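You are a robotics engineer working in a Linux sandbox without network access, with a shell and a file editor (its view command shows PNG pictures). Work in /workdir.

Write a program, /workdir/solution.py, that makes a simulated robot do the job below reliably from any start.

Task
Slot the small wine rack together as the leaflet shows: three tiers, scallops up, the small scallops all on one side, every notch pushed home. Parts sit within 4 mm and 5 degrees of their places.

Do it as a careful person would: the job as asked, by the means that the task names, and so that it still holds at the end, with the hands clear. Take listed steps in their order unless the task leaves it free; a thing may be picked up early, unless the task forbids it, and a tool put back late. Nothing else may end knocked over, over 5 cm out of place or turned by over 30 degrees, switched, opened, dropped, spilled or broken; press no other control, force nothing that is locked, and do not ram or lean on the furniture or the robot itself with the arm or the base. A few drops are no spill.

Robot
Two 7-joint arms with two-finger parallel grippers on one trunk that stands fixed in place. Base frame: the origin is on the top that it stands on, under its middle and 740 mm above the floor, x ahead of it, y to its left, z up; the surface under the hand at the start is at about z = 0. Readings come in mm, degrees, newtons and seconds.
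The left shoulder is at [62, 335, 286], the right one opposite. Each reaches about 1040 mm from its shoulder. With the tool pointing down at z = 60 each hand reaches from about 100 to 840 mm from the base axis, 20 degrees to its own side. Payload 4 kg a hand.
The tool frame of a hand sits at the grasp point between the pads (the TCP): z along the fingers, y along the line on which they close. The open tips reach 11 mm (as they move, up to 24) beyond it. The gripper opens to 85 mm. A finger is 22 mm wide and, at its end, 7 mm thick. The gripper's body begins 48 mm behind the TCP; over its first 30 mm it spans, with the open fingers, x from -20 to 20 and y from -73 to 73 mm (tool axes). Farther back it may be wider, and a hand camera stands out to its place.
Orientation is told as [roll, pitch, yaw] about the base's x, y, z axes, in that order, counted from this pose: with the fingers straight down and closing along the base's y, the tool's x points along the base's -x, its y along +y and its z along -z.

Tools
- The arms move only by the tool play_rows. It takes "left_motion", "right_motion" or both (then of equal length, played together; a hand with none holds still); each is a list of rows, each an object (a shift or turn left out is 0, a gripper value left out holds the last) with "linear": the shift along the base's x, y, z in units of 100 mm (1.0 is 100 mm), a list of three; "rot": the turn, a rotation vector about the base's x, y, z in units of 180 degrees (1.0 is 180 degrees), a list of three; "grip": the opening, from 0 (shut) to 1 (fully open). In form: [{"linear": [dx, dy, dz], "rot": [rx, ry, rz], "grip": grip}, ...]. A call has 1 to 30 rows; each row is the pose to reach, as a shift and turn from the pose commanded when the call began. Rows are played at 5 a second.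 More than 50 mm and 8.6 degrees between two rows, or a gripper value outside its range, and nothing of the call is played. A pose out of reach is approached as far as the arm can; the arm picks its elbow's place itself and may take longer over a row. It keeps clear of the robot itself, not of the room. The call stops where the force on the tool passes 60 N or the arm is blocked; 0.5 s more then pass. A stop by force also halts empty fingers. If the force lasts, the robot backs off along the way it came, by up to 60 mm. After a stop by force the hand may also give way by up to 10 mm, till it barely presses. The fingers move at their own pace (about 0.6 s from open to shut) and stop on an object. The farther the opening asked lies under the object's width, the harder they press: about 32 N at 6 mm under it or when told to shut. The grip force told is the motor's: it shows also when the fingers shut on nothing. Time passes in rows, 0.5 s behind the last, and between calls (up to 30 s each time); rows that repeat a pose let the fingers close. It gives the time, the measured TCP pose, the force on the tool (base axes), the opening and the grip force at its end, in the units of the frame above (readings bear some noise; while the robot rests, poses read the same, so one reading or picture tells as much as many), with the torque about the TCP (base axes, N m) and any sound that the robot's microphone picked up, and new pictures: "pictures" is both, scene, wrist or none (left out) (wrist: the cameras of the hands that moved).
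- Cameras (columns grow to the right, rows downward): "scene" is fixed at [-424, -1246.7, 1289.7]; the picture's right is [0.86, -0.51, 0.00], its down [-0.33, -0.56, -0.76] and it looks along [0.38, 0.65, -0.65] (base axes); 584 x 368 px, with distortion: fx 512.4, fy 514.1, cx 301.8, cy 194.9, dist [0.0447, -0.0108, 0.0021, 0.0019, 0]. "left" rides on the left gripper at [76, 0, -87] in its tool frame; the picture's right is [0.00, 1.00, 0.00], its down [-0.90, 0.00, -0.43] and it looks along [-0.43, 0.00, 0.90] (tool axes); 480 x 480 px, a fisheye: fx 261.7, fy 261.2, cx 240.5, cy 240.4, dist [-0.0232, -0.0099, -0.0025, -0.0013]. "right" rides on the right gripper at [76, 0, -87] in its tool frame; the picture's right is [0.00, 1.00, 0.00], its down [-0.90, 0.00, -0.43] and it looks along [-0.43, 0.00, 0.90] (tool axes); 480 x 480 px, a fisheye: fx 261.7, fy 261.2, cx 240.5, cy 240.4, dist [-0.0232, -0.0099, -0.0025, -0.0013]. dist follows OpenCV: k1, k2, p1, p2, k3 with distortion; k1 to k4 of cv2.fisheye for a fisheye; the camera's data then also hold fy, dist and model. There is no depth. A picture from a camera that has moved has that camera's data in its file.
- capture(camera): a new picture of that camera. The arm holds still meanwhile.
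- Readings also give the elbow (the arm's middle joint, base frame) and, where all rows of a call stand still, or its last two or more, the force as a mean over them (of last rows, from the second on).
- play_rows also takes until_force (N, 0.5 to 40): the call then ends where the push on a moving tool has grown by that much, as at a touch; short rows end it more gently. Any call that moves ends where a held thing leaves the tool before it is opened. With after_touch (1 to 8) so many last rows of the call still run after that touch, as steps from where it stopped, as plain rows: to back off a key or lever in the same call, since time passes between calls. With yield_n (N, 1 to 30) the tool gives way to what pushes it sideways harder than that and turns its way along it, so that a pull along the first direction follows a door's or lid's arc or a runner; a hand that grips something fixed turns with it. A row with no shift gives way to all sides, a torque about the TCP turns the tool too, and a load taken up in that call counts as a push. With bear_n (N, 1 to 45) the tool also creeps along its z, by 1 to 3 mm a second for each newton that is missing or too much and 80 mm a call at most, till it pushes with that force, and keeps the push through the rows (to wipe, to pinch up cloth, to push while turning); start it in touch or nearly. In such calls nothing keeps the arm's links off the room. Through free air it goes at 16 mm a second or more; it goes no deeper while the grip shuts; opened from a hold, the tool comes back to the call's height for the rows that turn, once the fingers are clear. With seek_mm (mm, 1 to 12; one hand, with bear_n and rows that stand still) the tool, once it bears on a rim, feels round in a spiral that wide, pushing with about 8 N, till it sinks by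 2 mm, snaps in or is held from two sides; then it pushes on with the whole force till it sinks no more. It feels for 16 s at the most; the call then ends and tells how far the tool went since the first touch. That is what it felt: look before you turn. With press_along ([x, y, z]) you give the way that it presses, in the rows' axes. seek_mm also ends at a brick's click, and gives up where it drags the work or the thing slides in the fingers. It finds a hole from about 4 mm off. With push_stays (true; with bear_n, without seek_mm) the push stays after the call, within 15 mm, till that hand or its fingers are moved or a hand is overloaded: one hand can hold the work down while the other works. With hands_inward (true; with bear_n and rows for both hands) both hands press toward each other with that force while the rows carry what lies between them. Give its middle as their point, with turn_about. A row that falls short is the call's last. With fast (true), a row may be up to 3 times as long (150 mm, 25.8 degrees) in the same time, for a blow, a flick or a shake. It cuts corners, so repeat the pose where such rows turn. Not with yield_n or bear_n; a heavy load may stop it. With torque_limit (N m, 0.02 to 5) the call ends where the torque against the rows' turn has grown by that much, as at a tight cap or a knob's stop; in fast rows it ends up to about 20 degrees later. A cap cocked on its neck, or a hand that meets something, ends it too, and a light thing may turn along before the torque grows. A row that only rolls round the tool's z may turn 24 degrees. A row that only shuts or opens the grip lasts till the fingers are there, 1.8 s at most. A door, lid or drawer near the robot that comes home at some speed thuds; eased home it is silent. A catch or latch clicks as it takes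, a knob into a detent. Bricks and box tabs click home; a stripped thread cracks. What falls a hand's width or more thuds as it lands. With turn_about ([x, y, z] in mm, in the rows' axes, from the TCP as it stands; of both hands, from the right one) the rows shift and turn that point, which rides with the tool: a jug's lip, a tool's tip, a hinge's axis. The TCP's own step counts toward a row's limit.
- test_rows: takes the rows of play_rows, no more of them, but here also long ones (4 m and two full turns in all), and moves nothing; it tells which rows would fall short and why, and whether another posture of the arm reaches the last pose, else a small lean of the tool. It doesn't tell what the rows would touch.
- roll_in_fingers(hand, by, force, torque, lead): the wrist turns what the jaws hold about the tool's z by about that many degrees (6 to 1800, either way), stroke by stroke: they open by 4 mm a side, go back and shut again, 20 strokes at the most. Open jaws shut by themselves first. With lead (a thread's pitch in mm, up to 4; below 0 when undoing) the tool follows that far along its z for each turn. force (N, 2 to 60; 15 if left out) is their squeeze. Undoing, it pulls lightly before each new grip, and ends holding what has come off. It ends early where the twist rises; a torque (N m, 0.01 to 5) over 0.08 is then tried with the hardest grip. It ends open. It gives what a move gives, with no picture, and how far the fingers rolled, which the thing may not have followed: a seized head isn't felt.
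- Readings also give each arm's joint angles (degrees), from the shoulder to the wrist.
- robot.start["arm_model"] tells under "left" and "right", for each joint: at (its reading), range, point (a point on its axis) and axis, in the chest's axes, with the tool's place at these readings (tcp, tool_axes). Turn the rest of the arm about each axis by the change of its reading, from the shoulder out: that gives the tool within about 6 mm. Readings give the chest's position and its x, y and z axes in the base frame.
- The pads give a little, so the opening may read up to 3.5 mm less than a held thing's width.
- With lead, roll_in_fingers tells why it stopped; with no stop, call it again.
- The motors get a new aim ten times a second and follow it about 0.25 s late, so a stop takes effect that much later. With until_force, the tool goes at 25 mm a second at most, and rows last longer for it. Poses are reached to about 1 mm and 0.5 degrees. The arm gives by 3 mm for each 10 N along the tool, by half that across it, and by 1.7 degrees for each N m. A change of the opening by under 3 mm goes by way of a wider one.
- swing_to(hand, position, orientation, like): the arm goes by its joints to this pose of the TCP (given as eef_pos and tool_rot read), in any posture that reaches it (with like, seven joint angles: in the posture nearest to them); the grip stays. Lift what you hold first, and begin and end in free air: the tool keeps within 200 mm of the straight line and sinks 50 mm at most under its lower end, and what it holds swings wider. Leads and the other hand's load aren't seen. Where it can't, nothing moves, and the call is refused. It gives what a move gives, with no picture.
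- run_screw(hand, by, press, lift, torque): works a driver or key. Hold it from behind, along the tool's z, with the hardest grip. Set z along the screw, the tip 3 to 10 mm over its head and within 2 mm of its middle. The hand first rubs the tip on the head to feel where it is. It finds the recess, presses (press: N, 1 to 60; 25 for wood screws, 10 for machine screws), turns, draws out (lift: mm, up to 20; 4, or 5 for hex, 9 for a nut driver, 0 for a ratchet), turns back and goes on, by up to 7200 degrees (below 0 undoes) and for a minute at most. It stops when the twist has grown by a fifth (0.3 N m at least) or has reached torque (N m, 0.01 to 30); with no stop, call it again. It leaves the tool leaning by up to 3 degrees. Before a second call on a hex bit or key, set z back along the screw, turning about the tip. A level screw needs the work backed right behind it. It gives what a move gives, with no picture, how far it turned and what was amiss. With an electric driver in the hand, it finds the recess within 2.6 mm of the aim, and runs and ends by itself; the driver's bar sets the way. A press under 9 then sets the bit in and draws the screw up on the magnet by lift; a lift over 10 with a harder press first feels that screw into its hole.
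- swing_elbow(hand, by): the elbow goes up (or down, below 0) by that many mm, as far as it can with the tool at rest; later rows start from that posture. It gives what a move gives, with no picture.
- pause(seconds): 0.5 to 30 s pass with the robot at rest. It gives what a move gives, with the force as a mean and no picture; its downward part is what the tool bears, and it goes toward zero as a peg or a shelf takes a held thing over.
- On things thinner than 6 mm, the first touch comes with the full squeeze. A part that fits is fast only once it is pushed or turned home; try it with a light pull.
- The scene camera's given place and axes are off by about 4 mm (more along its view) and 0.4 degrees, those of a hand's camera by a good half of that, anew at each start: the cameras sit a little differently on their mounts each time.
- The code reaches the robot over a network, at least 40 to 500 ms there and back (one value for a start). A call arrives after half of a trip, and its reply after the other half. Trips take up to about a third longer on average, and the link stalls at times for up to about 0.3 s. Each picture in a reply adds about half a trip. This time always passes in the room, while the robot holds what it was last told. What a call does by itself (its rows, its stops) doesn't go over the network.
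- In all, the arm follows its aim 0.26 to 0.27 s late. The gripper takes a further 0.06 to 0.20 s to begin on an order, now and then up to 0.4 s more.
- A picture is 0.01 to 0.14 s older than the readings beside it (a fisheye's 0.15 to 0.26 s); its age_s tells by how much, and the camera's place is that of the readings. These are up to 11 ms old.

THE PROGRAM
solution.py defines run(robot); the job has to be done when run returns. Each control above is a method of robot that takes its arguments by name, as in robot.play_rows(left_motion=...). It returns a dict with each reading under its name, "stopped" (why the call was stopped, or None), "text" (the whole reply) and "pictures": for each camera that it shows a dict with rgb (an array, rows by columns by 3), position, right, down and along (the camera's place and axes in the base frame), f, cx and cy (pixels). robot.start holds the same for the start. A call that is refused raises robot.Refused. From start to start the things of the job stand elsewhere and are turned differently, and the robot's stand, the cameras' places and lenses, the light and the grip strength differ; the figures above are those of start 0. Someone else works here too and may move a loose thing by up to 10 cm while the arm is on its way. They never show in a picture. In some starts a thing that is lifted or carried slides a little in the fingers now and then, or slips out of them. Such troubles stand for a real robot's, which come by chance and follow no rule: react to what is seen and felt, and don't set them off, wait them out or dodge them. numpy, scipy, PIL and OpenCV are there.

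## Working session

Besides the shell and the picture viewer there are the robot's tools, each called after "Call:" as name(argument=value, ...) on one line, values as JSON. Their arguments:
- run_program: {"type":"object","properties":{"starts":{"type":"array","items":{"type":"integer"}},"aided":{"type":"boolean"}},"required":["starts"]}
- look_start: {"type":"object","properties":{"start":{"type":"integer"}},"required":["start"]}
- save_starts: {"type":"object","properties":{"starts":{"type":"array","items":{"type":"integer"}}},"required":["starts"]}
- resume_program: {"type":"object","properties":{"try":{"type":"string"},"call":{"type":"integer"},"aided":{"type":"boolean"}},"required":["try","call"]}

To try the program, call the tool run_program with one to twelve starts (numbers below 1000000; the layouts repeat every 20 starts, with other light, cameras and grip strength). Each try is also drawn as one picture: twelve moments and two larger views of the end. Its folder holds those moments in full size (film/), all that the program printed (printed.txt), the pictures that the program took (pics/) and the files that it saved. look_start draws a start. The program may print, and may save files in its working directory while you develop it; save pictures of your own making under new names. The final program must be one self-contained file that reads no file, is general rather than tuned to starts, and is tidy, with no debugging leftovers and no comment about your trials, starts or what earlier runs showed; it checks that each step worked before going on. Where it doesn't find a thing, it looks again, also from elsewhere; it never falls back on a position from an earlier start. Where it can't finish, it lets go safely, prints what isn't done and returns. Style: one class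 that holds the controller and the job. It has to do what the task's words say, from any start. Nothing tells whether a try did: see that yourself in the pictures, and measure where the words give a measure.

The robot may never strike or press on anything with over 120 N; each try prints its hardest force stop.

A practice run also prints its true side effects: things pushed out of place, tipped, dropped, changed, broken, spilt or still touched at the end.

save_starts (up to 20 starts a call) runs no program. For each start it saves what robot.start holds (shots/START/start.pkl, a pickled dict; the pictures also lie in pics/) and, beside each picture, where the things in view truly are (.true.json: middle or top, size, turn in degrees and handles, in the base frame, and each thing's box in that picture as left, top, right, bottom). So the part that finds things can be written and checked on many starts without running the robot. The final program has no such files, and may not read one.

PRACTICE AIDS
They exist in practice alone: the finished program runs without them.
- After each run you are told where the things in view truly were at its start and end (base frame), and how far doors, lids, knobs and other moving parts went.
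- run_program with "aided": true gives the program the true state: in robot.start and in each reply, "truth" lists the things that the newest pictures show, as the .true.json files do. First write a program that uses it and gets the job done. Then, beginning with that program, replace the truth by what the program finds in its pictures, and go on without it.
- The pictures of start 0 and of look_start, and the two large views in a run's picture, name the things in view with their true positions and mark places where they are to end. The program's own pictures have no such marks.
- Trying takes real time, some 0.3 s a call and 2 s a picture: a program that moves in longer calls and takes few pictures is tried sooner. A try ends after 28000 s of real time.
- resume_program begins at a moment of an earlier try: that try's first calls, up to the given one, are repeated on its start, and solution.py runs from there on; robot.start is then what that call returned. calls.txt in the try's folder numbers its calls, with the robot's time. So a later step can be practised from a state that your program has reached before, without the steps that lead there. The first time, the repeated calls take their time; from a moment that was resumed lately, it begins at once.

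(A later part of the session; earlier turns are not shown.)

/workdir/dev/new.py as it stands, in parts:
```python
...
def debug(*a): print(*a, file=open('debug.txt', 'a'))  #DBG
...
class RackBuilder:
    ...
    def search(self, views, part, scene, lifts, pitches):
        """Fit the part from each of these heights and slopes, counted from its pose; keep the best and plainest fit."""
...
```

View /workdir/runs/034_start131/film.png

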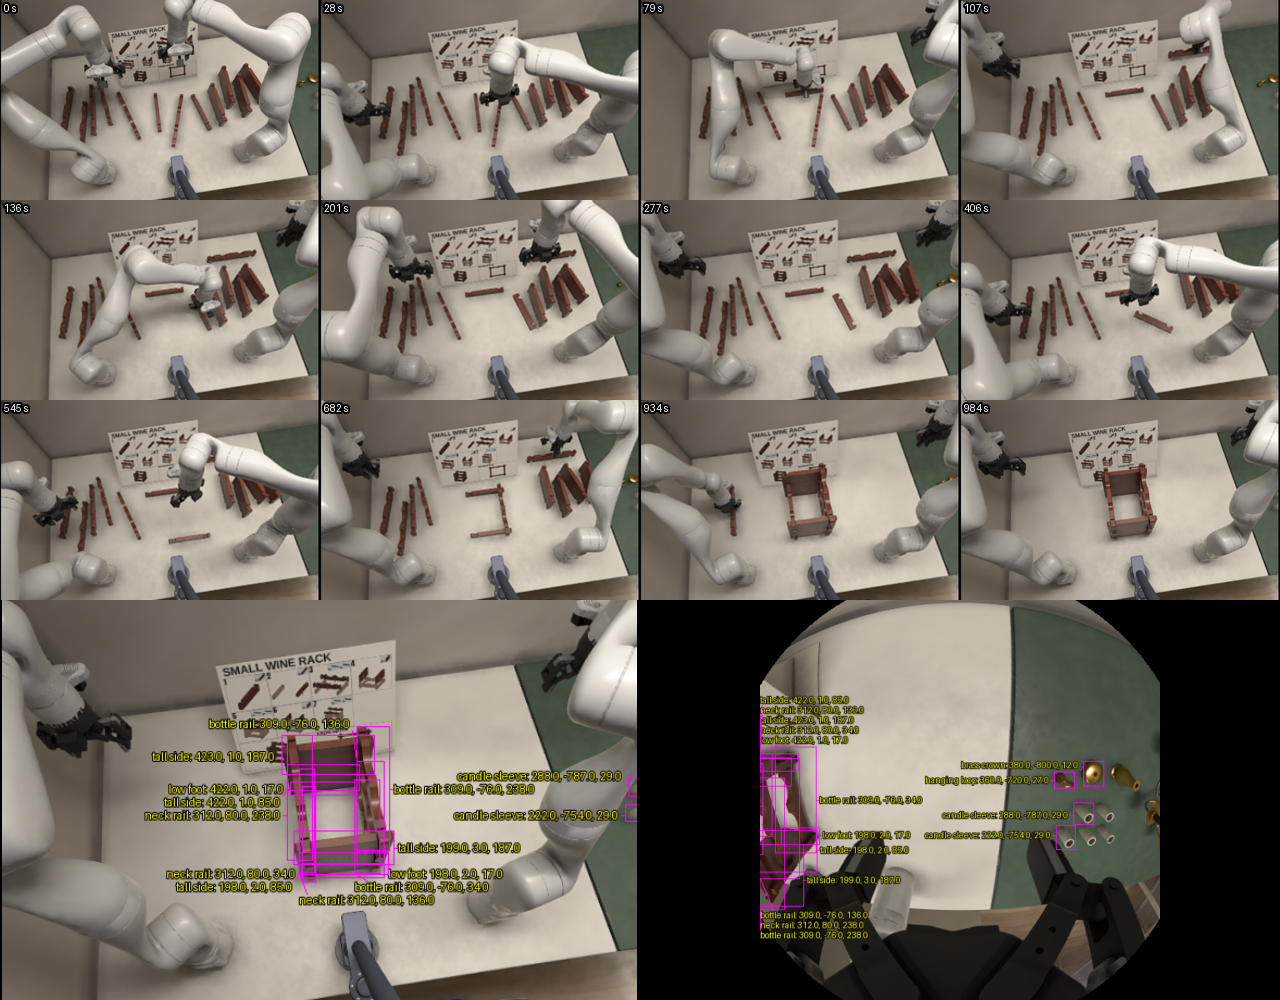

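```bash
cd /workdir/runs; echo 135; sed -n '1,400p' 034_start135/debug.txt | grep -v 'flip?' | awk '/^MOVE 37.6|^MOVE 194.7|^MOVE 338.5/{p=1;print;next} /^MOVE|^survey/{p=0} p' | cut -c1-260; echo 130; grep -B4 -A6 touched 034_start130/debug.txt | grep -v 'flip?' | cut -c1-260; echo 129;  grep -B4 -A16 width 034_start129/debug.txt | grep -v 'flip?' | cut -c1-260; echo 128;  awk '/^MOVE 137.7/{p=1;print;next} /^MOVE|^survey/{p=0} p' 034_start128/debug.txt | cut -c1-260
```

```text
135
MOVE 37.6 foot right [220.1  42.5] -> [310. 102.   0.] 0 slot hold [ 0.  0. 29.] 0 0 2.5
  pick 62.1 [-0.  -0.3 -0.   0.   0.  -0.2] 0.77 surprise 0
  calib -0.2 0.69 [-0.4  0.  -0.  -0.  -0.   0. ] -0.31
  held [-0.5 -0.2  1.9  0.1  1.5  0. ] 0.71 55 w 17.9
  down 80.0 [-0.7 -0.3 -0.2] [-0.4 -0.6  2.   0.   0.2 -0.1] [0.1, -0.1, 2.6]
  held [-0.2 -0.1  0.8  0.   1.6 -0.1] 0.74 54 w 17.9
  misfit 82.4 [0.7 0.5 5.8]
  down 88.8 [0.7 0.5 0.1] [-0.3  0.7  3.  -0.1 -0.3  0.2] [0.1, 0.0, 2.0]
  held [-0.1 -0.2 -0.   0.   1.7  0. ] 0.69 51 w 17.9
  misfit 91.2 [0.5 0.8 5.1]
  down 97.6 [-0.5  1.   0.1] [-0.7 -0.2  2.5  0.1 -0.1  0. ] [-0.5, 0.3, 1.4]
  held [-0.2 -0.2 -0.3  0.   1.  -0. ] 0.73 51 w 17.9
  misfit 100.0 [0.  0.2 3.8]
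MOVE 194.7 neck right [270.  185.4] -> [232.  -10.1  12. ] 90 slot hold [ 0.   0.  33.2] 0 0 3.3
  pick 202.7 [-0.2  0.7 -0.   0.  -0.   0. ] 0.79 surprise 0
  calib 0.6 0.7 [ 0.1 -0.   0.1 -0.  -0.   0. ] -0.27
  held [ 0.4 -0.  -2.3 -0.  -1.1  0. ] 0.73 67 w 17.8
  held [ 0.1 -0.1 -0.3 -0.  -0.2  0. ] 0.75 67 w 17.8
  seat [(array([-0.2, -0.5, -0.1,  0. ]), 0.81, 186), (array([-0.7, -0.5,  0. , -0.3]), 0.81, 42)] span 224.0
  down 218.7 [-0.3  0.  -0.1] [ 1.  -0.3 -2.3 -0.1 -0.7  0.1] [1.3, -1.2, 1.0]
  bear [ 0.9 -0.5 -2.6 -0.1 -0.8  0.1] [-2.1, -1.7, 8.0] [0.3, 0.08, 0.0]
  held [ 0.4 -0.1 -0.8 -0.  -0.9  0. ] 0.73 67 w 17.8
  misfit 223.4 [1.4 0.7 6.7]
  held [-0.1 -0.1  0.4 -0.   0.3  0. ] 0.75 67 w 17.8
  seat [(array([-0.3,  0. ,  0. ,  0.1]), 0.57, 178), (array([ 0. ,  0.1, -0. , -0. ]), 0.83, 46)] span 223.86
  down 229.0 [ 0.1  0.  -0.1] [-0.2 -0.4 -3.  -0.1 -0.6  0. ] [0.1, 0.6, 0.8]
  bear [ 0.6 -0.4 -3.7 -0.1 -0.6  0. ] [-1.7, -1.9, 10.6] [-0.07, 0.07, 0.0]
  held [ 0.3 -0.1  0.2  0.  -1.1  0. ] 0.64 64 w 17.8
  misfit 233.9 [1.2 0.5 6.7]
  held [-0.4 -0.1  0.9  0.   0.8  0. ] 0.75 64 w 17.8
  seat [(array([0.2, 0. , 0. , 0. ]), 0.57, 163), (array([-0.1,  0.1, -0. ,  0.1]), 0.78, 50)] span 223.92
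  down 239.5 [-0.9  0.   0.1] [ 0.4 -0.7 -2.2 -0.2 -0.6  0.2] [-0.2, 0.3, 0.2]
  bear [ 0.8 -0.6 -2.5 -0.3 -0.5  0.1] [0.4, -2.0, 9.8] [0.4, 0.08, 0.18]
  held [ 0.2 -0.1 -0.2  0.  -0.5  0. ] 0.69 64 w 17.8
  misfit 244.2 [0.8 1.2 3.4]
MOVE 338.5 neck right [272.9 259.5] -> [230.5 -11.4 114. ] 90 slot hold [ 0.   0.  33.2] 0 0 4.4
  pick 342.2 [ 0.1 -0.3 -0.  -0.  -0.  -0. ] 0.83 surprise 0
  calib 0.3 0.59 [-0.1  0.  -0.  -0.   0.  -0. ] -0.25
  held [ 0.2  0.  -5.8  0.  -1.  -0.1] 0.7 76 w 18.0
  held [ 0.1  0.  -0.4  0.  -0.2 -0.1] 0.68 77 w 18.0
  seat [(array([ 0.1, -0.2,  0. ,  0. ]), 0.77, 154), (array([ 1.7, -0.2, -0. , -0.1]), 0.59, 85)] span 222.99
  down 358.6 [0.1 0.1 0.3] [ 0.9 -0.3 -1.9  0.  -0.7  0.2] [0.8, -1.6, 0.5]
  bear [ 1.3 -0.3 -2.4 -0.1 -0.9  0.2] [-1.2, -2.0, 10.9] [0.26, 0.08, 0.01]
  held [ 0.5  0.  -0.8  0.  -0.8 -0.1] 0.64 76 w 18.0
  misfit 363.4 [1.4 0.7 6.3]
  held [-0.2  0.   0.2  0.   0.2 -0.1] 0.7 77 w 18.0
  seat [(array([-0.2,  0.1, -0. , -0.1]), 0.77, 153), (array([ 0.3, -0.3, -0. , -0.1]), 0.68, 87)] span 223.46
  down 369.0 [-0.2  0.2 -0.1] [ 1.5 -0.2 -3.2 -0.2 -0.9  0. ] [0.9, -0.8, 4.4]
  bear [ 1.7 -0.3 -3.5 -0.2 -0.7  0. ] [-1.4, -2.1, 10.2] [0.4, 0.05, 0.02]
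  held [ 0.4 -0.  -0.2  0.  -1.1 -0. ] 0.65 72 w 18.0
  misfit 373.4 [2.  0.2 7.1]
  held [-0.2 -0.   0.4  0.   0.4 -0. ] 0.75 72 w 18.0
  seat [(array([ 0.3,  0. ,  0. , -0.1]), 0.7, 143), (array([-0.1, -0.3,  0. , -0.1]), 0.56, 87)] span 223.75
  down 379.0 [-0.4 -0.1  0. ] [ 1.3 -0.2 -3.5  0.  -0.8  0.1] [-1.1, 0.0, 3.7]
  bear [ 1.6 -0.2 -3.8  0.  -0.7  0. ] [0.1, -1.3, 10.1] [0.35, 0.04, 0.01]
  held [ 0.1 -0.   0.4 -0.  -0.9 -0. ] 0.69 71 w 18.0
  misfit 383.5 [1.4 0.9 6.3]
  held [-0.2 -0.   0.2 -0.   0.2 -0. ] 0.76 71 w 18.0
  seat [(array([ 0. ,  0.2, -0. , -0.1]), 0.69, 137), (array([-0.,  0., -0.,  0.]), 0.58, 90)] span 224.16
  down 391.3 [-0.5  0.3 -0.2] [ 1.5 -0.3 -2.9 -0.  -1.2 -0.2] [-1.5, -0.2, 3.4]
  bear [ 1.7 -0.4 -3.2 -0.1 -0.9 -0.2] [-2.0, -1.4, 12.5] [0.42, 0.06, -0.01]
  held [ 0.  -0.   0.6  0.  -0.2 -0. ] 0.66 71 w 18.0
  misfit 395.7 [1.4 1.6 4.9]
  held [ 0.  -0.   0.5  0.  -0.3 -0. ] 0.71 70 w 18.0
  seat [(array([ 0.1, -0.1,  0. ,  0.1]), 0.74, 137), (array([ 0.4, -0.1, -0. , -0. ]), 0.58, 88)] span 223.91
  down 401.3 [-0.3 -0.2  0.3] [ 0.5 -0.5 -3.  -0.1 -0.5  0.2] [0.6, 0.2, 1.5]
  bear [ 0.7 -0.6 -3.3 -0.1 -0.6  0.2] [-2.0, -2.0, 12.0] [0.19, 0.03, -0.05]
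  held [ 0.1 -0.   0.7  0.  -0.5 -0. ] 0.61 70 w 18.0
  misfit 406.1 [1.5 0.9 4.5]
  held [ 0.  -0.   0.8  0.  -0.4 -0. ] 0.7 70 w 18.0
  seat [(array([-0.1,  0.1, -0. , -0.1]), 0.77, 137), (array([-0.1, -0. ,  0. , -0. ]), 0.6, 84)] span 224.19
  down 411.7 [-0.5 -0.5  0.1] [ 0.4 -0.6  1.9 -0.1 -0.5  0.1] [0.7, 0.3, -1.9]
  bear [ 0.9 -0.7 -2.9 -0.2  0.5  0.1] [-2.0, 2.5, 10.7] [-0.47, 0.1, 0.01]
  held [-0.6 -0.1  2.6  0.   0.3 -0. ] 0.73 66 w 18.0
  misfit 416.1 [1.5 0.9 1.5]
130
  held [ 0.1 -0.1 -0.5  0.1 -0.3  0. ] 0.77 56 w 18.1
  misfit 75.9 [0.2 0.3 0. ]
MOVE 79.1 foot left [ 234.4 -169. ] -> [197.7 -69.8   0. ] -90 slot hold [ 0.  0. 29.] 0 0 2.7
  pick 90.0 [ 0.1 -0.1 -0.  -0.  -0.   0. ] 0.73 surprise 0
  touched [  0.7  -0.1 -28.5   0.2   0.    0.1] [-0.3, 0.5, 1.0]
  slot 0 True [0.4 0.6 0.3] 0.87 1.0
129
  held [ 0.1  0.   0.   0.   0.6 -0. ] 0.76 59 w 18.0
  misfit 82.6 [0.7 0.6 0.5]
MOVE 86.5 foot right [226.1 -49.3] -> [187.6  10.3   0. ] 90 slot hold [ 0.  0. 29.] 0 0 2.1
  pick 90.0 [0.4 0.4 0.  0.  0.  0.1] 0.69 surprise 0
  width 0.1
  slot 0 True [0.5 0.2 0.5] 0.87 1.0
survey 128.6 12 [('s', 208, -459), ('s', 272, -352), ('s', 331, -212), ('s', 292, -285), ('b', 297, 241), ('n', 236, 186), ('b', 372, 353), ('n', 341, 419), ('n', 412, 284), ('b', 337, 519), ('f', 166, -78)] 0.79
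MOVE 128.6 foot right [165.8 -78.3] -> [187.6  10.3   0. ] 90 slot hold [ 0.  0. 29.] 0 0 3.0
  pick 149.9 [ 0.2  0.5  0.  -0.  -0.  -0.1] 0.75 surprise 0
  calib -0.4 0.67 [-0.   0.  -0.1 -0.   0.  -0. ] -0.32
128
MOVE 137.7 bottle left [320.  185.1] -> [ 300.  -138.9   12. ] 0 slot hold [ 0.   0.  33.2] 0 0 3.1
  pick 140.9 [-0.2 -0.1 -0.  -0.   0.  -0. ] 0.87 surprise 152
  calib -0.2 0.72 [-0. -0.  0.  0. -0.  0.] -0.2
  held [-0.3 -0.1  0.3  0.   0.3  0. ] 0.93 55 w 17.9
  held [-0.4 -0.1  0.6 -0.   0.5  0. ] 0.89 55 w 17.9
  seat [(array([-0.2,  0.4,  0. , -0.3]), 0.74, 155), (array([ 0. ,  0.4, -0. , -0.1]), 0.12, 5)] span 223.77
  down 155.5 [ 0.4 -0.3 -0. ] [ 0.4 -0.1  9.6  0.1 -0.  -0. ] [-0.5, 2.0, -0.2]
  bear [ 0.5  0.1  9.2 -0.1 -0.  -0. ] [-1.8, 3.9, 11.2] [0.03, 0.02, -0.03]
  held [-0.3 -0.1  0.4  0.  -0.  -0. ] 0.98 55 w 17.9
  misfit 160.8 [0.6 0.3 6.2]
  held [-0.3 -0.1  0.6  0.   0.1 -0.1] 0.93 55 w 17.9
  seat [(array([ 0.1,  0.1, -0.1,  0.2]), 0.71, 157), (array([ 0.,  0.,  0., -0.]), 0.12, 5)] span 224.05
  down 166.3 [-0.1 -0.5 -0. ] [-0.1 -0.1 -0.6  0.   0.3 -0. ] [0.5, -0.2, 1.3]
  bear [-0.1 -0.3 -0.7  0.   0.2 -0. ] [-1.5, 2.8, 11.8] [0.07, 0.17, -0.03]
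  held [ 0.2 -0.1 -0.1  0.  -0.2 -0.1] 0.72 57 w 17.9
  misfit 170.6 [0.1 0.4 1.1]
```

```bash
cd /workdir/runs; python - <<'E'
import glob,re,numpy as np
def vec(s): return np.array([float(x) for x in s.replace(',',' ').split()])
rows=[]
for f in sorted(glob.glob('0[23][0-9]_start*/debug.txt')):
    if int(f[:3])<26: continue
    L=open(f).read().splitlines();kind=None
    for i,l in enumerate(L):
        if l.startswith('MOVE'): kind=l.split()[2]
        if l.startswith('  misfit'):
            m=vec(re.search(r'\[(.*?)\]',l).group(1))
            j=i-1
            while not L[j].startswith('  held'): j-=1
            h=vec(re.search(r'\[(.*?)\]',L[j]).group(1))
            while not (L[j].startswith('  bear') or L[j].startswith('  down')): j-=1
            g=re.findall(r'\[(.*?)\]',L[j]);b=vec(g[0] if L[j].startswith('  bear') else g[1])
            if np.abs(h).max()<.7: h=h*0
            again=i+1<len(L) and (L[i+1].startswith('  held') or L[i+1].startswith('  down') or L[i+1].startswith('  first'))
            rows.append((f[:12],kind,L[j].startswith('  bear'),round(b[2]+h[2],1),round(b[4]+h[4],1),m[1],m[2],again))
print(len(rows))
for r in rows:
    if r[-1]: print(r[0],r[1],'notch' if r[2] else 'table',*r[3:-1])
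for notch in (True,False):
    a=np.array([r[3:7] for r in rows if not r[-1] and r[2]==notch]);print(notch,len(a),np.percentile(a,[0,1,10,50,90,99,100],axis=0).T)
E
```

```text
955
026_start67/ neck notch 10.8 0.2 1.7 11.2
026_start72/ foot table 0.1 0.0 1.3 0.1
027_start75/ foot table 0.3 0.0 1.4 0.3
027_start75/ neck notch 4.0 2.2 0.5 8.5
027_start78/ foot table -0.3 -0.8 2.2 1.6
027_start79/ side notch 10.2 0.0 2.2 10.2
027_start80/ neck notch 6.1 -2.0 0.5 10.4
027_start80/ bottle notch 14.8 2.2 1.7 19.2
027_start85/ bottle notch 4.5 2.5 0.6 9.5
028_start90/ bottle notch 10.9 0.4 1.9 11.0
028_start91/ foot table -0.4 -0.2 1.1 0.8
028_start94/ bottle notch 5.1 2.3 1.2 9.6
028_start95/ foot table -0.4 0.2 1.0 0.3
028_start95/ bottle notch 5.7 3.2 1.1 12.1
028_start98/ bottle notch 6.4 -2.3 1.4 11.1
031_start107 bottle notch 9.1 0.2 0.6 3.7
031_start108 bottle notch 5.6 3.0 1.3 11.4
031_start109 bottle notch 12.8 0.7 0.1 14.3
031_start109 bottle notch 8.8 -0.9 0.6 10.7
031_start109 bottle notch 12.3 0.4 0.8 13.0
031_start109 bottle notch 12.2 0.3 1.0 12.8
031_start109 bottle notch 10.0 -1.0 0.6 12.0
031_start109 bottle notch 12.4 0.4 0.4 13.3
031_start109 bottle notch 11.6 -0.1 1.3 11.8
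032_start113 foot table -0.0 0.1 1.7 0.4
032_start116 foot table 37.2 1.8 0.6 40.1
032_start116 foot table 37.1 1.8 0.3 39.9
032_start116 foot table 36.8 1.4 1.1 38.9
032_start116 foot table 36.8 1.0 0.2 39.2
032_start116 foot table 36.3 1.0 1.2 37.8
032_start116 foot table 35.4 0.1 0.3 35.6
032_start116 foot table 35.1 0.1 0.4 35.0
032_start116 foot table 38.9 0.2 1.0 39.2
032_start116 foot table 38.8 0.2 0.7 39.1
032_start116 foot table 38.8 0.2 0.5 39.1
032_start116 foot table 38.8 0.2 0.8 39.7
032_start116 foot table 38.2 0.2 0.5 38.5
032_start116 foot table 38.7 0.2 0.9 38.9
032_start116 foot table 37.2 0.6 1.4 37.7
032_start116 foot table 38.0 -0.9 1.1 39.7
032_start116 foot table 39.3 0.1 0.6 40.5
032_start116 foot table 39.3 0.5 0.9 40.0
032_start116 foot table 37.4 -0.7 0.6 39.3
032_start116 foot table 37.9 -0.7 0.7 38.9
032_start116 foot table 39.3 0.4 0.4 39.9
032_start116 foot table 37.2 -0.5 1.2 38.0
032_start116 foot table 32.2 -0.4 0.6 32.7
032_start116 foot table 31.9 -0.4 0.8 32.8
032_start116 foot table 31.1 -0.1 0.6 31.1
032_start116 foot table 31.9 -0.2 0.8 32.4
032_start116 foot table 32.3 -0.1 0.5 32.4
032_start116 foot table 32.4 -0.1 0.6 33.0
032_start116 foot table 32.3 -0.1 0.3 32.8
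032_start118 side notch 9.8 0.3 0.9 9.1
032_start118 bottle notch 9.4 1.8 0.2 10.7
032_start120 side notch 2.9 1.4 0.8 5.0
034_start128 foot table -1.0 -0.1 1.0 0.8
034_start128 bottle notch 9.2 -0.0 0.3 6.2
034_start135 foot table 2.8 1.8 0.5 5.8
034_start135 foot table 3.0 1.4 0.8 5.1
034_start135 neck notch -3.4 -1.7 0.7 6.7
034_start135 neck notch -3.5 -1.7 0.5 6.7
034_start135 neck notch -3.2 -1.7 0.7 6.3
034_start135 neck notch -3.7 -1.8 0.2 7.1
034_start135 neck notch -3.4 -1.6 0.9 6.3
034_start135 neck notch -3.2 -0.9 1.6 4.9
034_start135 neck notch -2.6 -1.1 0.9 4.5
True 696 [[-2.8   -2.005 -1.3   -0.35   0.4    1.2   12.4  ]
 [-2.5   -0.9   -0.3    0.     0.6    1.2    1.6  ]
 [ 0.     0.1    0.2    0.6    1.1    1.605  2.   ]
 [ 0.     0.     0.2    0.8    2.     3.92  13.3  ]]
False 192 [[-2.    -1.809 -1.2   -0.2    0.3   35.908 38.6  ]
 [-1.3   -1.109 -0.5   -0.1    0.29   1.318  1.8  ]
 [ 0.     0.091  0.2    0.5    1.     1.509  1.9  ]
 [ 0.     0.     0.1    0.6    1.79  37.718 39.2  ]]
```

```bash
cd /workdir/runs; grep -v 'flip?' 031_start109/debug.txt | awk '/PUTBACK/{c++} {a[NR]=$0} /PUTBACK/&&c==1{for(i=NR-56;i<=NR;i++)print a[i];p=NR} p&&NR>p&&NR<p+26' | cut -c1-230
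```

```text
  calib -0.1 0.81 [ 0.1 -0.   0.1 -0.  -0.   0. ] -0.25
  held [ 0.   0.  -2.9  0.  -0.2 -0.1] 0.8 61 w 18.1
  held [ 0.2  0.  -0.5  0.  -0.3 -0. ] 0.77 61 w 18.1
  seat [(array([-0.5, -0.2,  0. ,  0.2]), 0.76, 51), (array([-0.2, -0.2,  0.1, -0.1]), 0.75, 199)] span 223.75
  down 118.6 [-0.2  0.2  0.3] [-0.  -0.8 -1.   0.   0.1 -0. ] [0.6, -0.1, 0.6]
  bear [-0.1 -0.5 -1.1 -0.1  0.2 -0.1] [-1.9, -1.1, 8.9] [-0.08, 0.03, 0.04]
  held [ 0.  -0.   0.3  0.  -0.2 -0.1] 0.74 61 w 18.1
  misfit 123.3 [0.2 0.8 1.4]
MOVE 129.0 bottle right [297.2 241. ] -> [300.8 -69.3  12. ] 0 slot hold [ 0.   0.  33.2] 0 0 3.2
  pick 138.1 [-0.1  0.4 -0.  -0.   0.  -0.1] 0.86 surprise 0
  calib 0.3 0.7 [ 0.1  0.  -0.   0.  -0.   0. ] -0.24
  held [-0.  -0.1 -0.2  0.   0.1  0.1] 0.8 56 w 18.1
  held [-0.4 -0.1  0.8  0.   0.7  0.1] 0.8 55 w 18.1
  seat [(array([ 0.9, -0.2, -0.1, -0.3]), 0.74, 141), (array([ 0. ,  0.2, -0.1,  0. ]), 0.71, 7)] span 224.22
  down 154.7 [-0.6 -0.1  0. ] [-0.3 -0.   0.4  0.   0.  -0.1] [0.1, -0.5, 1.6]
  bear [-0.1  0.2  0.3  0.   0.  -0.1] [-3.2, -1.1, 9.6] [0.0, 0.04, -0.1]
  held [ 0.1 -0.1 -0.5  0.1  0.3 -0.1] 0.82 55 w 18.1
  misfit 159.2 [0.1 0.5 0.4]
MOVE 162.9 side left [ 331.3 -212.2] -> [188.4  10.   34. ] -90 slot hold [ 0.   0.  91.2] 0 0 3.5
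  UNWIND 167.7 left [-32.1  12.1 -16.8  89.1   3.6  79.3  15.2] [ 5.3 11.6 30.  90.4 -5.8 79.5 25.3] 0.5
  UNWOUND 171.1 left [ 2.1 11.4 26.  90.3 -5.2 79.4 24.5] None
  pick 176.8 [-0.1  0.2 -0.  -0.  -0.   0. ] 0.7 surprise 0
  calib -0.2 0.58 [-0.6 -0.   0.   0.  -0.  -0. ] -0.29
  held [ 0.9  0.  -1.1 -0.  -0.5 -0.1] 0.7 54 w 17.9
  held [ 0.1  0.1 -0.1 -0.  -0.1 -0.1] 0.72 54 w 17.9
  seat [(array([-0.9,  1. , -0.2,  0.2]), 0.85, 295), (array([ 0.6,  0.2, -0. , -0. ]), 0.88, 221)] span 155.45
  down 194.5 [-0.7 -0.3 -0.2] [-0.2  0.1 -0.8  0.1 -0.2 -0.1] [0.5, 0.3, -2.2]
  bear [ 0.2  0.1 -1.1 -0.  -0.3 -0.1] [-0.7, 2.6, 10.3] [0.08, 0.05, 0.0]
  held [ 0.1  0.1  0.2 -0.1 -0.2 -0. ] 0.74 54 w 17.9
  misfit 199.1 [0.3 0.4 1.4]
MOVE 203.0 side right [ 291.4 -285.8] -> [413.2   9.6  34. ] 90 slot hold [ 0.   0.  91.2] 0 0 5.2
  pick 213.2 [ 0.2  0.1 -0.   0.   0.  -0.2] 0.76 surprise 0
  calib -0.4 0.61 [-0.3 -0.  -0.1 -0.   0.  -0. ] -0.27
  held [ 0.5  0.1 -0.9  0.  -0.2 -0. ] 0.7 54 w 18.1
  held [ 0.1  0.1 -0.1  0.  -0.1 -0. ] 0.7 54 w 18.1
  seat [(array([ 0.3, -0.6,  0.2, -0.2]), 0.88, 204), (array([-1.6,  0.2, -0. , -0.1]), 0.91, 196)] span 155.62
  down 228.8 [ 0.5 -0.2  0.2] [-0.8  0.2 -0.8  0.  -0.1  0.2] [0.8, 0.9, -1.7]
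  bear [-0.4 -0.1 -0.9  0.1 -0.1  0.2] [-2.2, -2.3, 10.7] [-0.06, 0.15, 0.02]
  held [ 0.2  0.1  0.1  0.  -0.2 -0. ] 0.67 54 w 18.1
  misfit 233.4 [0.4 0.4 1. ]
  ASTRAY 238.4 right [-0.8  0.7  4.2  0.1  0.  -0.1] [40.4, 31.6, -5.0, 89.1, 3.0, 59.6, 43.4]
MOVE 238.4 neck left [412.2 283.6] -> [301.3  87.7 114. ] 0 slot hold [ 0.   0.  33.2] 0 0 4.2
  pick 246.2 [ 0.1  0.5 -0.  -0.  -0.  -0. ] 0.89 surprise 0
  calib 0.7 0.67 [ 0.3  0.1 -0.  -0.   0.  -0. ] -0.34
  held [-0.2 -0.   0.5  0.   0.4 -0. ] 0.86 56 w 18.1
  held [-0.2  0.   0.4  0.   0.4 -0. ] 0.84 57 w 18.1
  seat [(array([-0.5,  0.1,  0. ,  0. ]), 0.49, 215), (array([-0.6, -1. ,  0. , -0.4]), 0.56, 63)] span 223.55
  down 266.4 [-0.7  0.4  0.2] [ 0.3 -0.2 -0.4 -0.1  0.1  0.2] [0.1, 0.5, 0.6]
  bear [ 0.7 -0.3 -0.5 -0.1  0.1  0.2] [-3.2, 1.4, 12.4] [0.08, 0.06, -0.02]
  held [-0.2 -0.1  0.2  0.1  0.1 -0.1] 0.79 56 w 18.1
  misfit 270.9 [0.6 0.8 0.6]
MOVE 274.7 bottle left [372. 353.] -> [299.7 -69.2 114. ] 0 slot hold [ 0.   0.  33.2] 0 0 4.5
  pick 279.4 [-0.3 -0.  -0.  -0.  -0.  -0. ] 0.84 surprise 0
  calib 0.4 0.7 [ 0.1  0.  -0.   0.  -0.   0. ] -0.3
  STOP 289.3 stopped in row 8 (left hand): the held thing left the tool; the commanded pose is now the measured one
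  ASTRAY 289.3 left [  41.2 -252.1   28.2    0.     0.4   -1. ] [46.6, 10.3, 22.4, 119.6, -4.8, 50.6, -22.1]
  PUTBACK 289.3 False [343.7 182.5 191.2]
  slot 3 True [0.3 0.9 0.1] 0.82 1.0
  slot 3 False [0.8 1.  2.5] 0.06 0.37
  fill bottle 0.87 23 [363.8 333.7  12.3] [ 1.  0. -0.] [-0.   1.   0.2]
  fill bottle 0.76 43 [364.4 331.9  11.1] [-1. -0.  0.] [ 0.  -1.   0.1]
  fill bottle 0.58 60 [367.5 324.6  21.8] [-1.  0.  0.] [-0.  -0.2 -1. ]
  lying? bottle 0.826 1649 1.0 [  0.5  -1.1  -0.4 -11.3  -0.1  -0.1]
  lying? bottle 0.49 1768 0.86 [  0.4  -7.4   1.3 -11.3   0.1   0.1]
  lying? bottle 0.492 1767 0.86 [ 0.3  0.8 -1.6 -3.  -0.4  0.8]
  lying? bottle 0.827 1649 1.0 [ 0.  -3.1  1.7 -3.   0.4 -0.8]
  lying? bottle 0.248 1444 0.93 [ 3.1  1.1  2.4  0.9 -0.2 -1.1]
  lying? bottle 0.298 1774 0.98 [ 3.2 -0.4 -1.6 -1.2  0.9  0.4]
FALLEN bottle [364.2 333.5   9. ] [ 0.  1. -0.] 0.83
survey 321.4 12 [('s', 208, -459), ('s', 272, -352), ('n', 341, 419), ('b', 337, 519), ('b', 364, 312)] 0.76
MOVE 321.4 bottle left [364.4 311.7] -> [400.  243.1   9. ] 180 PARK hold [-128.8   19.5   51.7] 20 20 18.0
  pick 343.6 [ 0.2 -0.  -0.6 -0.  -0.1 -0. ] 0.84 surprise 0
  RIGHT 352.5 [ 0.5 -0.7 -0.4 -1.  -0.2 -0.2] 0.61 w 14.5 [ -0.5  40.7  26.3 104.9 -44.6  55.2 -36.5]
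  SET [ 0.3 -0.5  0.8 -0.8 -0.5 -0.2] [0.3, 0.2, 1.6] stopped in row 15 (left hand): the force on the tool changed by as much as was asked; the commanded pose now lies on the row's line, as far along as the tool got
  UNWIND 372.2 right [ 13.7  16.6  52.2  88.2 -13.3  81.6  39.3] [-24.9  13.1   0.   87.   -0.   79.8  24.8] 0.64
  UNWOUND 376.0 right [-24.   13.1   1.2  87.1  -0.3  79.6  25.2] None
  slot 3 True [0.3 1.  0.5] 0.81 1.0
  slot 3 False [0.5 2.  8.8] 0.08 0.37
  fill bottle 0.87 17 [399.6 267.4  10.5] [ 1. -0. -0.] [0.  1.  0.1]
  fill bottle 0.56 59 [401.  258.5  20.3] [ 1. -0. -0.] [-0.  -0.5 -0.9]
  lying? bottle 0.811 1638 1.0 [ 0.5 -0.3 -1.1 -4.6 -0.2 -0.4]
  lying? bottle 0.461 1719 0.84 [ 0.3 -3.2  1.3 -4.6  0.2  0.4]
```

```bash
cd /workdir/runs; grep -v 'flip?' 031_start109/debug.txt | awk '/PUTBACK/{c++} {a[NR]=$0} /PUTBACK/&&c==2{for(i=NR-56;i<=NR;i++)print a[i];p=NR} p&&NR>p&&NR<p+34' | grep -v 'fill\|lying' | cut -c1-200
```

```text
  ASTRAY 238.4 right [-0.8  0.7  4.2  0.1  0.  -0.1] [40.4, 31.6, -5.0, 89.1, 3.0, 59.6, 43.4]
MOVE 238.4 neck left [412.2 283.6] -> [301.3  87.7 114. ] 0 slot hold [ 0.   0.  33.2] 0 0 4.2
  pick 246.2 [ 0.1  0.5 -0.  -0.  -0.  -0. ] 0.89 surprise 0
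  calib 0.7 0.67 [ 0.3  0.1 -0.  -0.   0.  -0. ] -0.34
  held [-0.2 -0.   0.5  0.   0.4 -0. ] 0.86 56 w 18.1
  held [-0.2  0.   0.4  0.   0.4 -0. ] 0.84 57 w 18.1
  seat [(array([-0.5,  0.1,  0. ,  0. ]), 0.49, 215), (array([-0.6, -1. ,  0. , -0.4]), 0.56, 63)] span 223.55
  down 266.4 [-0.7  0.4  0.2] [ 0.3 -0.2 -0.4 -0.1  0.1  0.2] [0.1, 0.5, 0.6]
  bear [ 0.7 -0.3 -0.5 -0.1  0.1  0.2] [-3.2, 1.4, 12.4] [0.08, 0.06, -0.02]
  held [-0.2 -0.1  0.2  0.1  0.1 -0.1] 0.79 56 w 18.1
  misfit 270.9 [0.6 0.8 0.6]
MOVE 274.7 bottle left [372. 353.] -> [299.7 -69.2 114. ] 0 slot hold [ 0.   0.  33.2] 0 0 4.5
  pick 279.4 [-0.3 -0.  -0.  -0.  -0.  -0. ] 0.84 surprise 0
  calib 0.4 0.7 [ 0.1  0.  -0.   0.  -0.   0. ] -0.3
  STOP 289.3 stopped in row 8 (left hand): the held thing left the tool; the commanded pose is now the measured one
  ASTRAY 289.3 left [  41.2 -252.1   28.2    0.     0.4   -1. ] [46.6, 10.3, 22.4, 119.6, -4.8, 50.6, -22.1]
  PUTBACK 289.3 False [343.7 182.5 191.2]
  slot 3 True [0.3 0.9 0.1] 0.82 1.0
  slot 3 False [0.8 1.  2.5] 0.06 0.37
FALLEN bottle [364.2 333.5   9. ] [ 0.  1. -0.] 0.83
survey 321.4 12 [('s', 208, -459), ('s', 272, -352), ('n', 341, 419), ('b', 337, 519), ('b', 364, 312)] 0.76
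MOVE 321.4 bottle left [364.4 311.7] -> [400.  243.1   9. ] 180 PARK hold [-128.8   19.5   51.7] 20 20 18.0
  pick 343.6 [ 0.2 -0.  -0.6 -0.  -0.1 -0. ] 0.84 surprise 0
  RIGHT 352.5 [ 0.5 -0.7 -0.4 -1.  -0.2 -0.2] 0.61 w 14.5 [ -0.5  40.7  26.3 104.9 -44.6  55.2 -36.5]
  SET [ 0.3 -0.5  0.8 -0.8 -0.5 -0.2] [0.3, 0.2, 1.6] stopped in row 15 (left hand): the force on the tool changed by as much as was asked; the commanded pose now lies on the row's line, as far along 
  UNWIND 372.2 right [ 13.7  16.6  52.2  88.2 -13.3  81.6  39.3] [-24.9  13.1   0.   87.   -0.   79.8  24.8] 0.64
  UNWOUND 376.0 right [-24.   13.1   1.2  87.1  -0.3  79.6  25.2] None
  slot 3 True [0.3 1.  0.5] 0.81 1.0
  slot 3 False [0.5 2.  8.8] 0.08 0.37
FALLEN bottle [400.  266.4   9. ] [-0. -1.  0.] 0.81
survey 399.8 12 [('s', 208, -458), ('s', 272, -352), ('n', 341, 419), ('b', 337, 519), ('b', 400, 245)] 0.76
MOVE 399.8 bottle left [399.7 244.6] -> [180.  264.9   0. ] -135 PARK hold [-128.8   18.6   57.1] 40 50 16.1
  UNWOUND 420.1 left [-41.3  29.9 -44.7 123.3 -13.8  23.6  79.6] None
  TUCK 420.1 69 -> 97 [-46.4  33.2 -52.8 123.    0.2  23.   66. ] [-0.2  1.1  0.7 -0.1 -0.1 -0. ]
  UNWOUND 422.7 left [-39.8  32.  -35.9 117.1 -24.6  33.  101.1] None
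  TUCK 422.7 55 -> 92 [-46.8  36.1 -47.3 116.6 -10.5  30.8  87.6] [-1.   1.  -0.3  0.  -0.  -0.1]
  UNWOUND 426.4 left [-33.8  39.8 -20.1  99.8 -29.8  54.7 122.3] None
  TUCK 426.4 35 -> 84 [-43.4  43.8 -36.   99.2 -16.8  50.9 110.9] [ 0.9  0.5  0.6  0.1  0.1 -0. ]
  pick 427.9 [-0.   0.  -0.1  0.  -0.2 -0. ] 0.83 surprise 0
  STOP 436.5 stopped in row 4 (left hand): the held thing left the tool; the commanded pose is now the measured one
  RIGHT 438.1 [0. 0. 0. 0. 0. 0.] 0.27 w 0.2 [-32.4  51.5 -20.6  94.4 -27.4  53.1 128.1]
  PUTBACK 438.1 False [530.3 300.1  69.4]
  slot 3 True [0.3 0.9 0.5] 0.82 1.0
  slot 3 False [0.4 0.8 1. ] 0.06 0.37
FALLEN bottle [405.1 268.4   9. ] [-0. -1.  0.] 0.83
survey 470.9 12 [('s', 208, -458), ('s', 272, -351), ('n', 341, 419), ('b', 337, 519), ('b', 404, 247)] 0.77
MOVE 470.9 bottle left [404.  246.7] -> [180.  264.9   0. ] -135 PARK hold [-128.8   18.6   57.1] 40 50 16.1
  UNWOUND 493.7 left [-41.9  31.4 -45.6 121.7 -12.   24.9  79.6] None
  TUCK 493.7 59 -> 89 [-46.9  35.  -54.  121.5   2.7  24.4  65.2] [0.  0.1 0.2 0.  0.  0.1]
  UNWOUND 496.3 left [-38.5  33.  -35.6 115.6 -23.1  33.8 100.6] None
  TUCK 496.3 53 -> 92 [-45.9  37.1 -47.5 115.3  -8.5  31.7  86.8] [-0.3  0.1  0.7 -0.   0.  -0.2]
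  UNWOUND 499.8 left [-33.   41.1 -20.4  97.1 -28.1  56.7 122.1] None
  TUCK 499.8 35 -> 83 [-42.1  45.1 -36.1  96.6 -15.3  53.1 110.9] [-0.  -0.  -0.7  0.2  0.  -0. ]
  pick 501.4 [-0.4 -0.  -0.4  0.   0.  -0. ] 0.85 surprise 0
  RIGHT 511.1 [-0.3 -5.4  1.9 -2.9 -0.5 -2. ] 0.57 w 14.4 [-31.4  52.3 -20.9  92.  -26.   54.9 127.5]
  RIGHT 515.4 [-0.1 -1.7 -0.9  3.8  0.3 -1. ] 0.71 w 14.4 [ 13.8   6.6  19.4 139.9  -3.8  34.2  53.7]
  RIGHT 518.7 [-0.1 -1.9 -1.3 -3.6  0.6 -0.2] 0.73 w 14.4 [ 33.2  48.2  19.3 110.5   7.6  69.6  22. ]
  SET [ 0.7  0.5  0.8  0.  -0.1  0.1] [0.7, -0.5, -0.9] stopped in row 5 (left hand): the force on the tool changed by as much as was asked; the commanded pose now lies on the row's line, as far along
  UNWIND 532.7 right [ 10.7  16.2  47.6  87.9 -12.   81.3  37.7] [-24.7  13.5   0.   86.7   0.   79.8  24.8] 0.64
  UNWOUND 536.4 right [-23.1  13.5   2.   86.7  -0.4  79.9  25.2] None
  slot 3 True [0.3 1.  0.5] 0.81 1.0
  slot 3 False [0.2 1.1 2.5] 0.06 0.37
survey 560.2 12 [('s', 208, -459), ('s', 272, -352), ('b', 180, 265), ('n', 341, 419), ('b', 337, 519)] 0.76
MOVE 560.2 bottle left [337.  519.2] -> [299.7 -69.2 114. ] 0 slot hold [ 0.   0.  33.2] 0 0 6.7
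  UNWIND 576.1 left [ 9.9 11.6 35.5 90.8 -6.7 79.6 26.3] [-30.6  11.5 -15.   89.5   3.2  79.2  15.4] 0.26
  UNWOUND 579.7 left [-28.1  11.4 -11.9  89.5   2.6  79.2  16.1] None
```

```bash
cd /workdir/runs; grep -v 'flip?\|fill\|lying' 031_start109/debug.txt | awk '/^MOVE 560.2/{p=1} p' | head -120 | cut -c1-200
```

```text
MOVE 560.2 bottle left [337.  519.2] -> [299.7 -69.2 114. ] 0 slot hold [ 0.   0.  33.2] 0 0 6.7
  UNWIND 576.1 left [ 9.9 11.6 35.5 90.8 -6.7 79.6 26.3] [-30.6  11.5 -15.   89.5   3.2  79.2  15.4] 0.26
  UNWOUND 579.7 left [-28.1  11.4 -11.9  89.5   2.6  79.2  16.1] None
  pick 583.5 [ 0.2  0.1  0.   0.   0.  -0. ] 0.74 surprise 0
  calib -0.1 0.58 [ 0.   0.  -0.1  0.  -0.   0. ] -0.28
  held [-0.1  0.   0.1  0.   0.2 -0. ] 0.79 53 w 18.0
  held [-0.9 -0.   0.7  0.   0.8 -0. ] 0.8 54 w 18.0
  seat [(array([ 0. , -0.1, -0.1, -0. ]), 0.7, 145), (array([ 0.1, -0. , -0. , -0.1]), 0.33, 42)] span 224.31
  down 600.5 [-0.3  0.   0.1] [-0.3  0.5  0.3  0.1  0.1  0.1] [0.7, 1.1, 0.6]
  bear [-0.1  0.4  0.2 -0.   0.   0. ] [-0.9, 2.2, 10.5] [0.05, 0.15, -0.04]
  held [-0.1 -0.  -0.   0.   0.8 -0.1] 0.8 56 w 18.0
  misfit 605.0 [0.2 0.5 1.7]
MOVE 608.7 side right [ 272.1 -351.6] -> [412.4   9.1 136. ] 90 slot hold [ 0.   0.  92.2] 15 15 6.3
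  pick 619.0 [-0.2 -0.3 -0.  -0.   0.  -0.2] 0.85 surprise 0
  calib -0.1 0.8 [ 0.4 -0.2  0.1  0.  -0.   0. ] -0.24
  first try [ 0.3 -0.  -0.8  0.  -0.1 -0. ] 0.54
  held [-0.1 -0.  -0.5 -0.   0.1 -0. ] 0.59 43 w 17.9
  held [ 0.2 -0.  -0.6  0.  -0.1 -0. ] 0.63 57 w 17.9
  seat [(array([ 0. , -0.1,  0. , -0. ]), 0.82, 220), (array([ 0.2,  0.1, -0.2, -0.1]), 0.94, 289)] span 156.05
  down 637.9 [0.3 0.6 0.3] [ 0.1  0.7 -0.3  0.4 -0.2  0.2] [0.9, 0.2, -1.8]
  bear [ 0.1 -0.2 -0.4  0.3 -0.2  0.3] [-1.8, -1.4, 10.3] [-0.08, 0.1, 0.03]
  held [-0.2 -0.  -0.6  0.   0.2 -0. ] 0.65 57 w 17.9
  misfit 642.6 [0.2 0.3 0.6]
  ASTRAY 647.6 right [ 0.8 -0.   4.   0.1  0.1 -0.2] [43.6, 35.0, -11.4, 65.2, 15.0, 92.6, 34.9]
MOVE 647.6 side right [ 207.5 -458.5] -> [188.5   9.6 136. ] 90 slot hold [ 0.   0.  92.2] 15 15 8.5
  pick 651.9 [-0.7 -1.3  0.   0.   0.  -0.1] 0.84 surprise 0
  calib 0.2 0.71 [-0.4  0.1 -0.  -0.   0.  -0. ] -0.31
  held [-0.1  0.1 -3.6  0.   0.2  0. ] 0.68 60 w 18.0
  held [ 0.1  0.  -0.1  0.  -0.1 -0. ] 0.65 60 w 18.0
  seat [(array([-0.8, -0.4,  0. ,  0. ]), 0.87, 199), (array([ 0. , -0.4, -0. ,  0.2]), 0.93, 220)] span 156.04
  down 668.1 [0.1 0.2 0. ] [-0.2 -0.1 -1.  -0.   0.   0. ] [0.5, -0.1, -3.0]
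  bear [ 0.1 -0.2 -1.2 -0.   0.   0. ] [-0.2, -1.6, 8.6] [-0.09, 0.06, 0.0]
  held [ 0.2  0.1  0.2 -0.  -0.2 -0. ] 0.64 59 w 18.0
  misfit 672.8 [0.  0.6 1.5]
MOVE 678.4 neck left [340.9 418.8] -> [301.1  87.7 216. ] 0 slot hold [ 0.   0.  33.2] 0 0 5.8
  pick 686.2 [-0.  -0.4 -0.  -0.  -0.  -0.1] 0.83 surprise 0
  calib 0.2 0.71 [-0.2  0.   0.  -0.   0.  -0. ] -0.3
  held [ 0.1  0.1 -0.   0.1 -0.1 -0.1] 0.84 57 w 18.1
  held [-0.1  0.1  0.3  0.1  0.2 -0. ] 0.88 57 w 18.1
  seat [(array([-0. ,  0.2, -0.1,  0.1]), 0.59, 217), (array([ 0. ,  0.6,  0. , -0.3]), 0.62, 64)] span 223.79
  down 702.0 [ 0.6  0.1 -0. ] [ 0.9  0.2 -0.4 -0.  -0.  -0. ] [-1.0, 0.4, -0.1]
  bear [ 0.7  0.2 -0.5 -0.1 -0.  -0. ] [0.2, 0.2, 10.4] [0.11, 0.15, 0.01]
  held [-0.3  0.   0.4  0.   0.4 -0. ] 0.84 57 w 18.1
  misfit 706.7 [0.2 0.1 0.6]
MOVE 710.4 bottle left [180.2 264.6] -> [299.5 -69.3 216. ] 0 slot hold [22.  0. 31.] 30 30 10.6
  pick 714.0 [-0.4 -0.6 -0.  -0.  -0.  -0.1] 0.81 surprise 0
  calib -0.5 0.3 [-0.3 -0.2 -0.   0.   0.   0. ] -0.36
  first try [-0.4 -0.   0.9  0.   0.4 -0.2] 0.43
  held [ 5.7  0.   2.8 -0.  -8.6 -0. ] 1.0 57 w 17.7
  first try [-0.1  0.  -0.7 -0.   0.9 -0. ] 0.53
  held [-0.   0.  -3.6  0.  -1.6  0. ] 1.0 42 w 17.7
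  seat [(array([ 0. ,  0. ,  0.1, -0. ]), 0.0, 0), (array([ 0., -0., -0.,  0.]), 0.0, 0)] span 224.48
  down 732.9 [-0.7 -0.4 -0.1] [-0.7 -0.4 17.2 -0.3  0.  -0.1] [-0.6, 0.6, 0.6]
  bear [ 0.1 -0.1 11.1 -0.2  0.   0.1] [-0.2, 3.9, 7.2] [0.09, 0.23, 0.0]
  held [0.  0.  1.7 0.  0.7 0. ] 1.0 9 w 17.7
  misfit 735.6 [ 0.1  0.1 14.3]
  held [ 0. -0. -0.  0. -0.  0.] 1.0 9 w 17.7
  seat [(array([0., 0., 0., 0.]), 0.0, 0), (array([0., 0., 0., 0.]), 0.0, 0)] span 224.48
  down 741.0 [-0.3 -0.  -0. ] [ 0.  -0.2 13.  -0.2  0.3 -0.1] [0.0, 0.6, 1.1]
  bear [ 0.  -0.4 12.8  0.   0.1 -0.1] [-0.3, 3.4, 9.9] [0.07, 0.22, -0.04]
  first try [ 0.1 -0.  -2.8 -0.  -0.  -0. ] 0.33
  held [ 0. -0. -4. -0. -1. -0.] 0.69 0 w 17.7
  misfit 745.2 [ 0.3  0.6 10.7]
  held [ 0.  -0.  -0.3 -0.   0.2 -0. ] 0.64 14 w 17.7
  seat [(array([0., 0., 0., 0.]), 0.0, 0), (array([0.1, 0.1, 0. , 0. ]), 0.97, 30)] span 224.53
  down 753.4 [-0.7 -0.5 -0. ] [ 0.4 -0.3  9.  -0.2 -0.3 -0.1] [-0.2, 0.4, 0.1]
  bear [ 0.8 -0.4  8.9 -0.2 -0.3 -0.1] [-0.8, 1.7, 11.9] [0.14, 0.04, 0.06]
  held [-0.   0.   3.4  0.   0.7  0. ] 1.0 9 w 17.7
  misfit 757.6 [ 0.7  0.8 13. ]
  held [ 0. -0.  0.  0.  0.  0.] 1.0 9 w 17.7
  seat [(array([0., 0., 0., 0.]), 0.0, 0), (array([-0., -0., -0., -0.]), 0.0, 0)] span 224.56
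  down 764.2 [-0.   0.2  0. ] [ 0.   0.2 12.3  0.   0.3 -0. ] [1.0, 1.1, 0.7]
  bear [ 0.2  0.1 12.2 -0.1  0.3 -0. ] [0.3, 1.8, 11.1] [0.09, 0.04, 0.04]
  held [ 0.  -0.  -0.3 -0.  -0.1 -0. ] 1.0 9 w 17.7
  misfit 768.3 [ 0.2  1.  12.8]
  held [-0.  -0.  -0.3 -0.  -0.1 -0. ] 1.0 9 w 17.7
  seat [(array([0., 0., 0., 0.]), 0.0, 0), (array([0., 0., 0., 0.]), 0.0, 0)] span 224.56
  down 778.4 [-0.1 -0.1  0. ] [-0.2 -0.3 12.2 -0.  -0.  -0.1] [0.1, 1.0, 0.4]
  bear [ 0.  -0.5 12.1 -0.1 -0.  -0. ] [0.8, 1.7, 12.1] [0.08, 0.05, 0.02]
  held [-0.  -0.  -2.1 -0.  -1.   0. ] 1.0 9 w 17.7
  misfit 782.5 [ 1.1  0.6 12. ]
  first try [ 0.  0.  0.  0.  0. -0.] 0.0
  held [ 0.6 -0.  -1.9  0.   0.8 -0. ] 0.47 48 w 17.7
  seat [(array([0., 0., 0., 0.]), 0.0, 0), (array([-0.2, -0.4,  0.1,  0.1]), 0.88, 66)] span 223.99
  down 791.2 [-0.6  0.1 -0.1] [-0.8  0.2  8.4  0.   0.2 -0.2] [-0.3, -0.1, 0.2]
  bear [-0.5  0.1  8.3 -0.1  0.2 -0.2] [0.6, 1.2, 12.2] [0.08, 0.06, -0.01]
  held [ 6.  -0.1  4.1  0.   0.2 -0. ] 0.83 12 w 17.7
  misfit 795.5 [ 4.6  0.4 13.3]
  held [0. 0. 0. 0. 0. 0.] 1.0 9 w 17.7
  seat [(array([0., 0., 0., 0.]), 0.0, 0), (array([ 0. ,  0. , -0.1, -0. ]), 0.0, 0)] span 224.08
  down 800.8 [-0.4  0.6 -0.1] [-0.3  0.7 12.4 -0.1  0.2 -0.1] [0.9, -0.4, 0.6]
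  bear [ 0.   0.6 12.4 -0.2  0.2 -0.1] [0.3, 1.6, 12.0] [0.08, 0.04, 0.02]
  held [ 0.  -0.  -0.8  0.  -0.3  0. ] 1.0 9 w 17.7
  misfit 804.9 [ 0.1  1.3 11.8]
  held [-0. -0.  0.  0.  0. -0.] 1.0 9 w 17.7
  seat [(array([0., 0., 0., 0.]), 0.0, 0), (array([0., 0., 0., 0.]), 0.0, 0)] span 224.08
  down 810.2 [-0.9  0.2  0.2] [-0.7  0.2 11.7 -0.   0.1  0.1] [0.6, 0.3, 0.6]
  bear [-0.5  0.2 11.6 -0.1  0.1  0.1] [0.1, 1.0, 11.0] [0.11, 0.18, 0.11]
  held [ 0.   0.   0.8  0.   0.3 -0. ] 1.0 9 w 17.7
  misfit 814.2 [ 0.6  0.9 13.3]
  PUTBACK 816.2 True [315.2 -69.2 270.6]
  slot 5 True [0.2 1.  0.3] 0.84 1.0
  slot 5 False [2.9 2.7 3. ] 0.07 0.46
survey 855.3 12 [('b', 172, 257)] 0.77
MOVE 855.3 bottle left [172.3 257.2] -> [220.  304.9   0. ] 45 PARK hold [44.  0. 31.] 30 30 10.6
  pick 867.7 [-1.1 -0.3 -0.  -0.   0.  -0.1] 0.8 surprise 0
  calib -0.5 0.48 [ 0.4 -0.2  0.   0.  -0.1 -0. ] -0.25
  first try [-0.2  0.1  0.6 -0.2  0.2  0.1] 0.53
  held [-0.2  0.1  0.6 -0.2  0.2  0.1] 0.53 61 w 18.1
  down 882.1 [-0.2 -0.4  0.2] [-1.6  0.6 -0.  -0.   0.2  0.2] [-0.5, 0.7, 1.3]
  first try [-0.2  0.1  0.5 -0.1 -0.1  0.1] 0.53
  held [-0.2  0.1  0.4 -0.1 -0.1  0.1] 0.55 61 w 18.1
  misfit 884.6 [0.8 1.5 0.6]
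MOVE 889.4 bottle left [218.8 304.9] -> [299.5 -69.3 216. ] 0 slot hold [ 0.   0.  35.2] 30 30 8.1
  pick 892.1 [ 0.3 -0.   0.   0.   0.   0.1] 0.83 surprise 0
  calib 0.2 0.42 [ 0.1  0.   0.2  0.  -0.   0. ] -0.41
  first try [-0.1  0.3  0.9  0.   0.5 -0.1] 0.46
  held [ 0.1  0.  -0.9  0.  -0.6  0.1] 0.52 43 w 18.1
  first try [-0.   0.1  0.   0.   0.   0.1] 0.52
  held [-0.   0.   0.   0.   0.   0.1] 0.52 43 w 18.1
```

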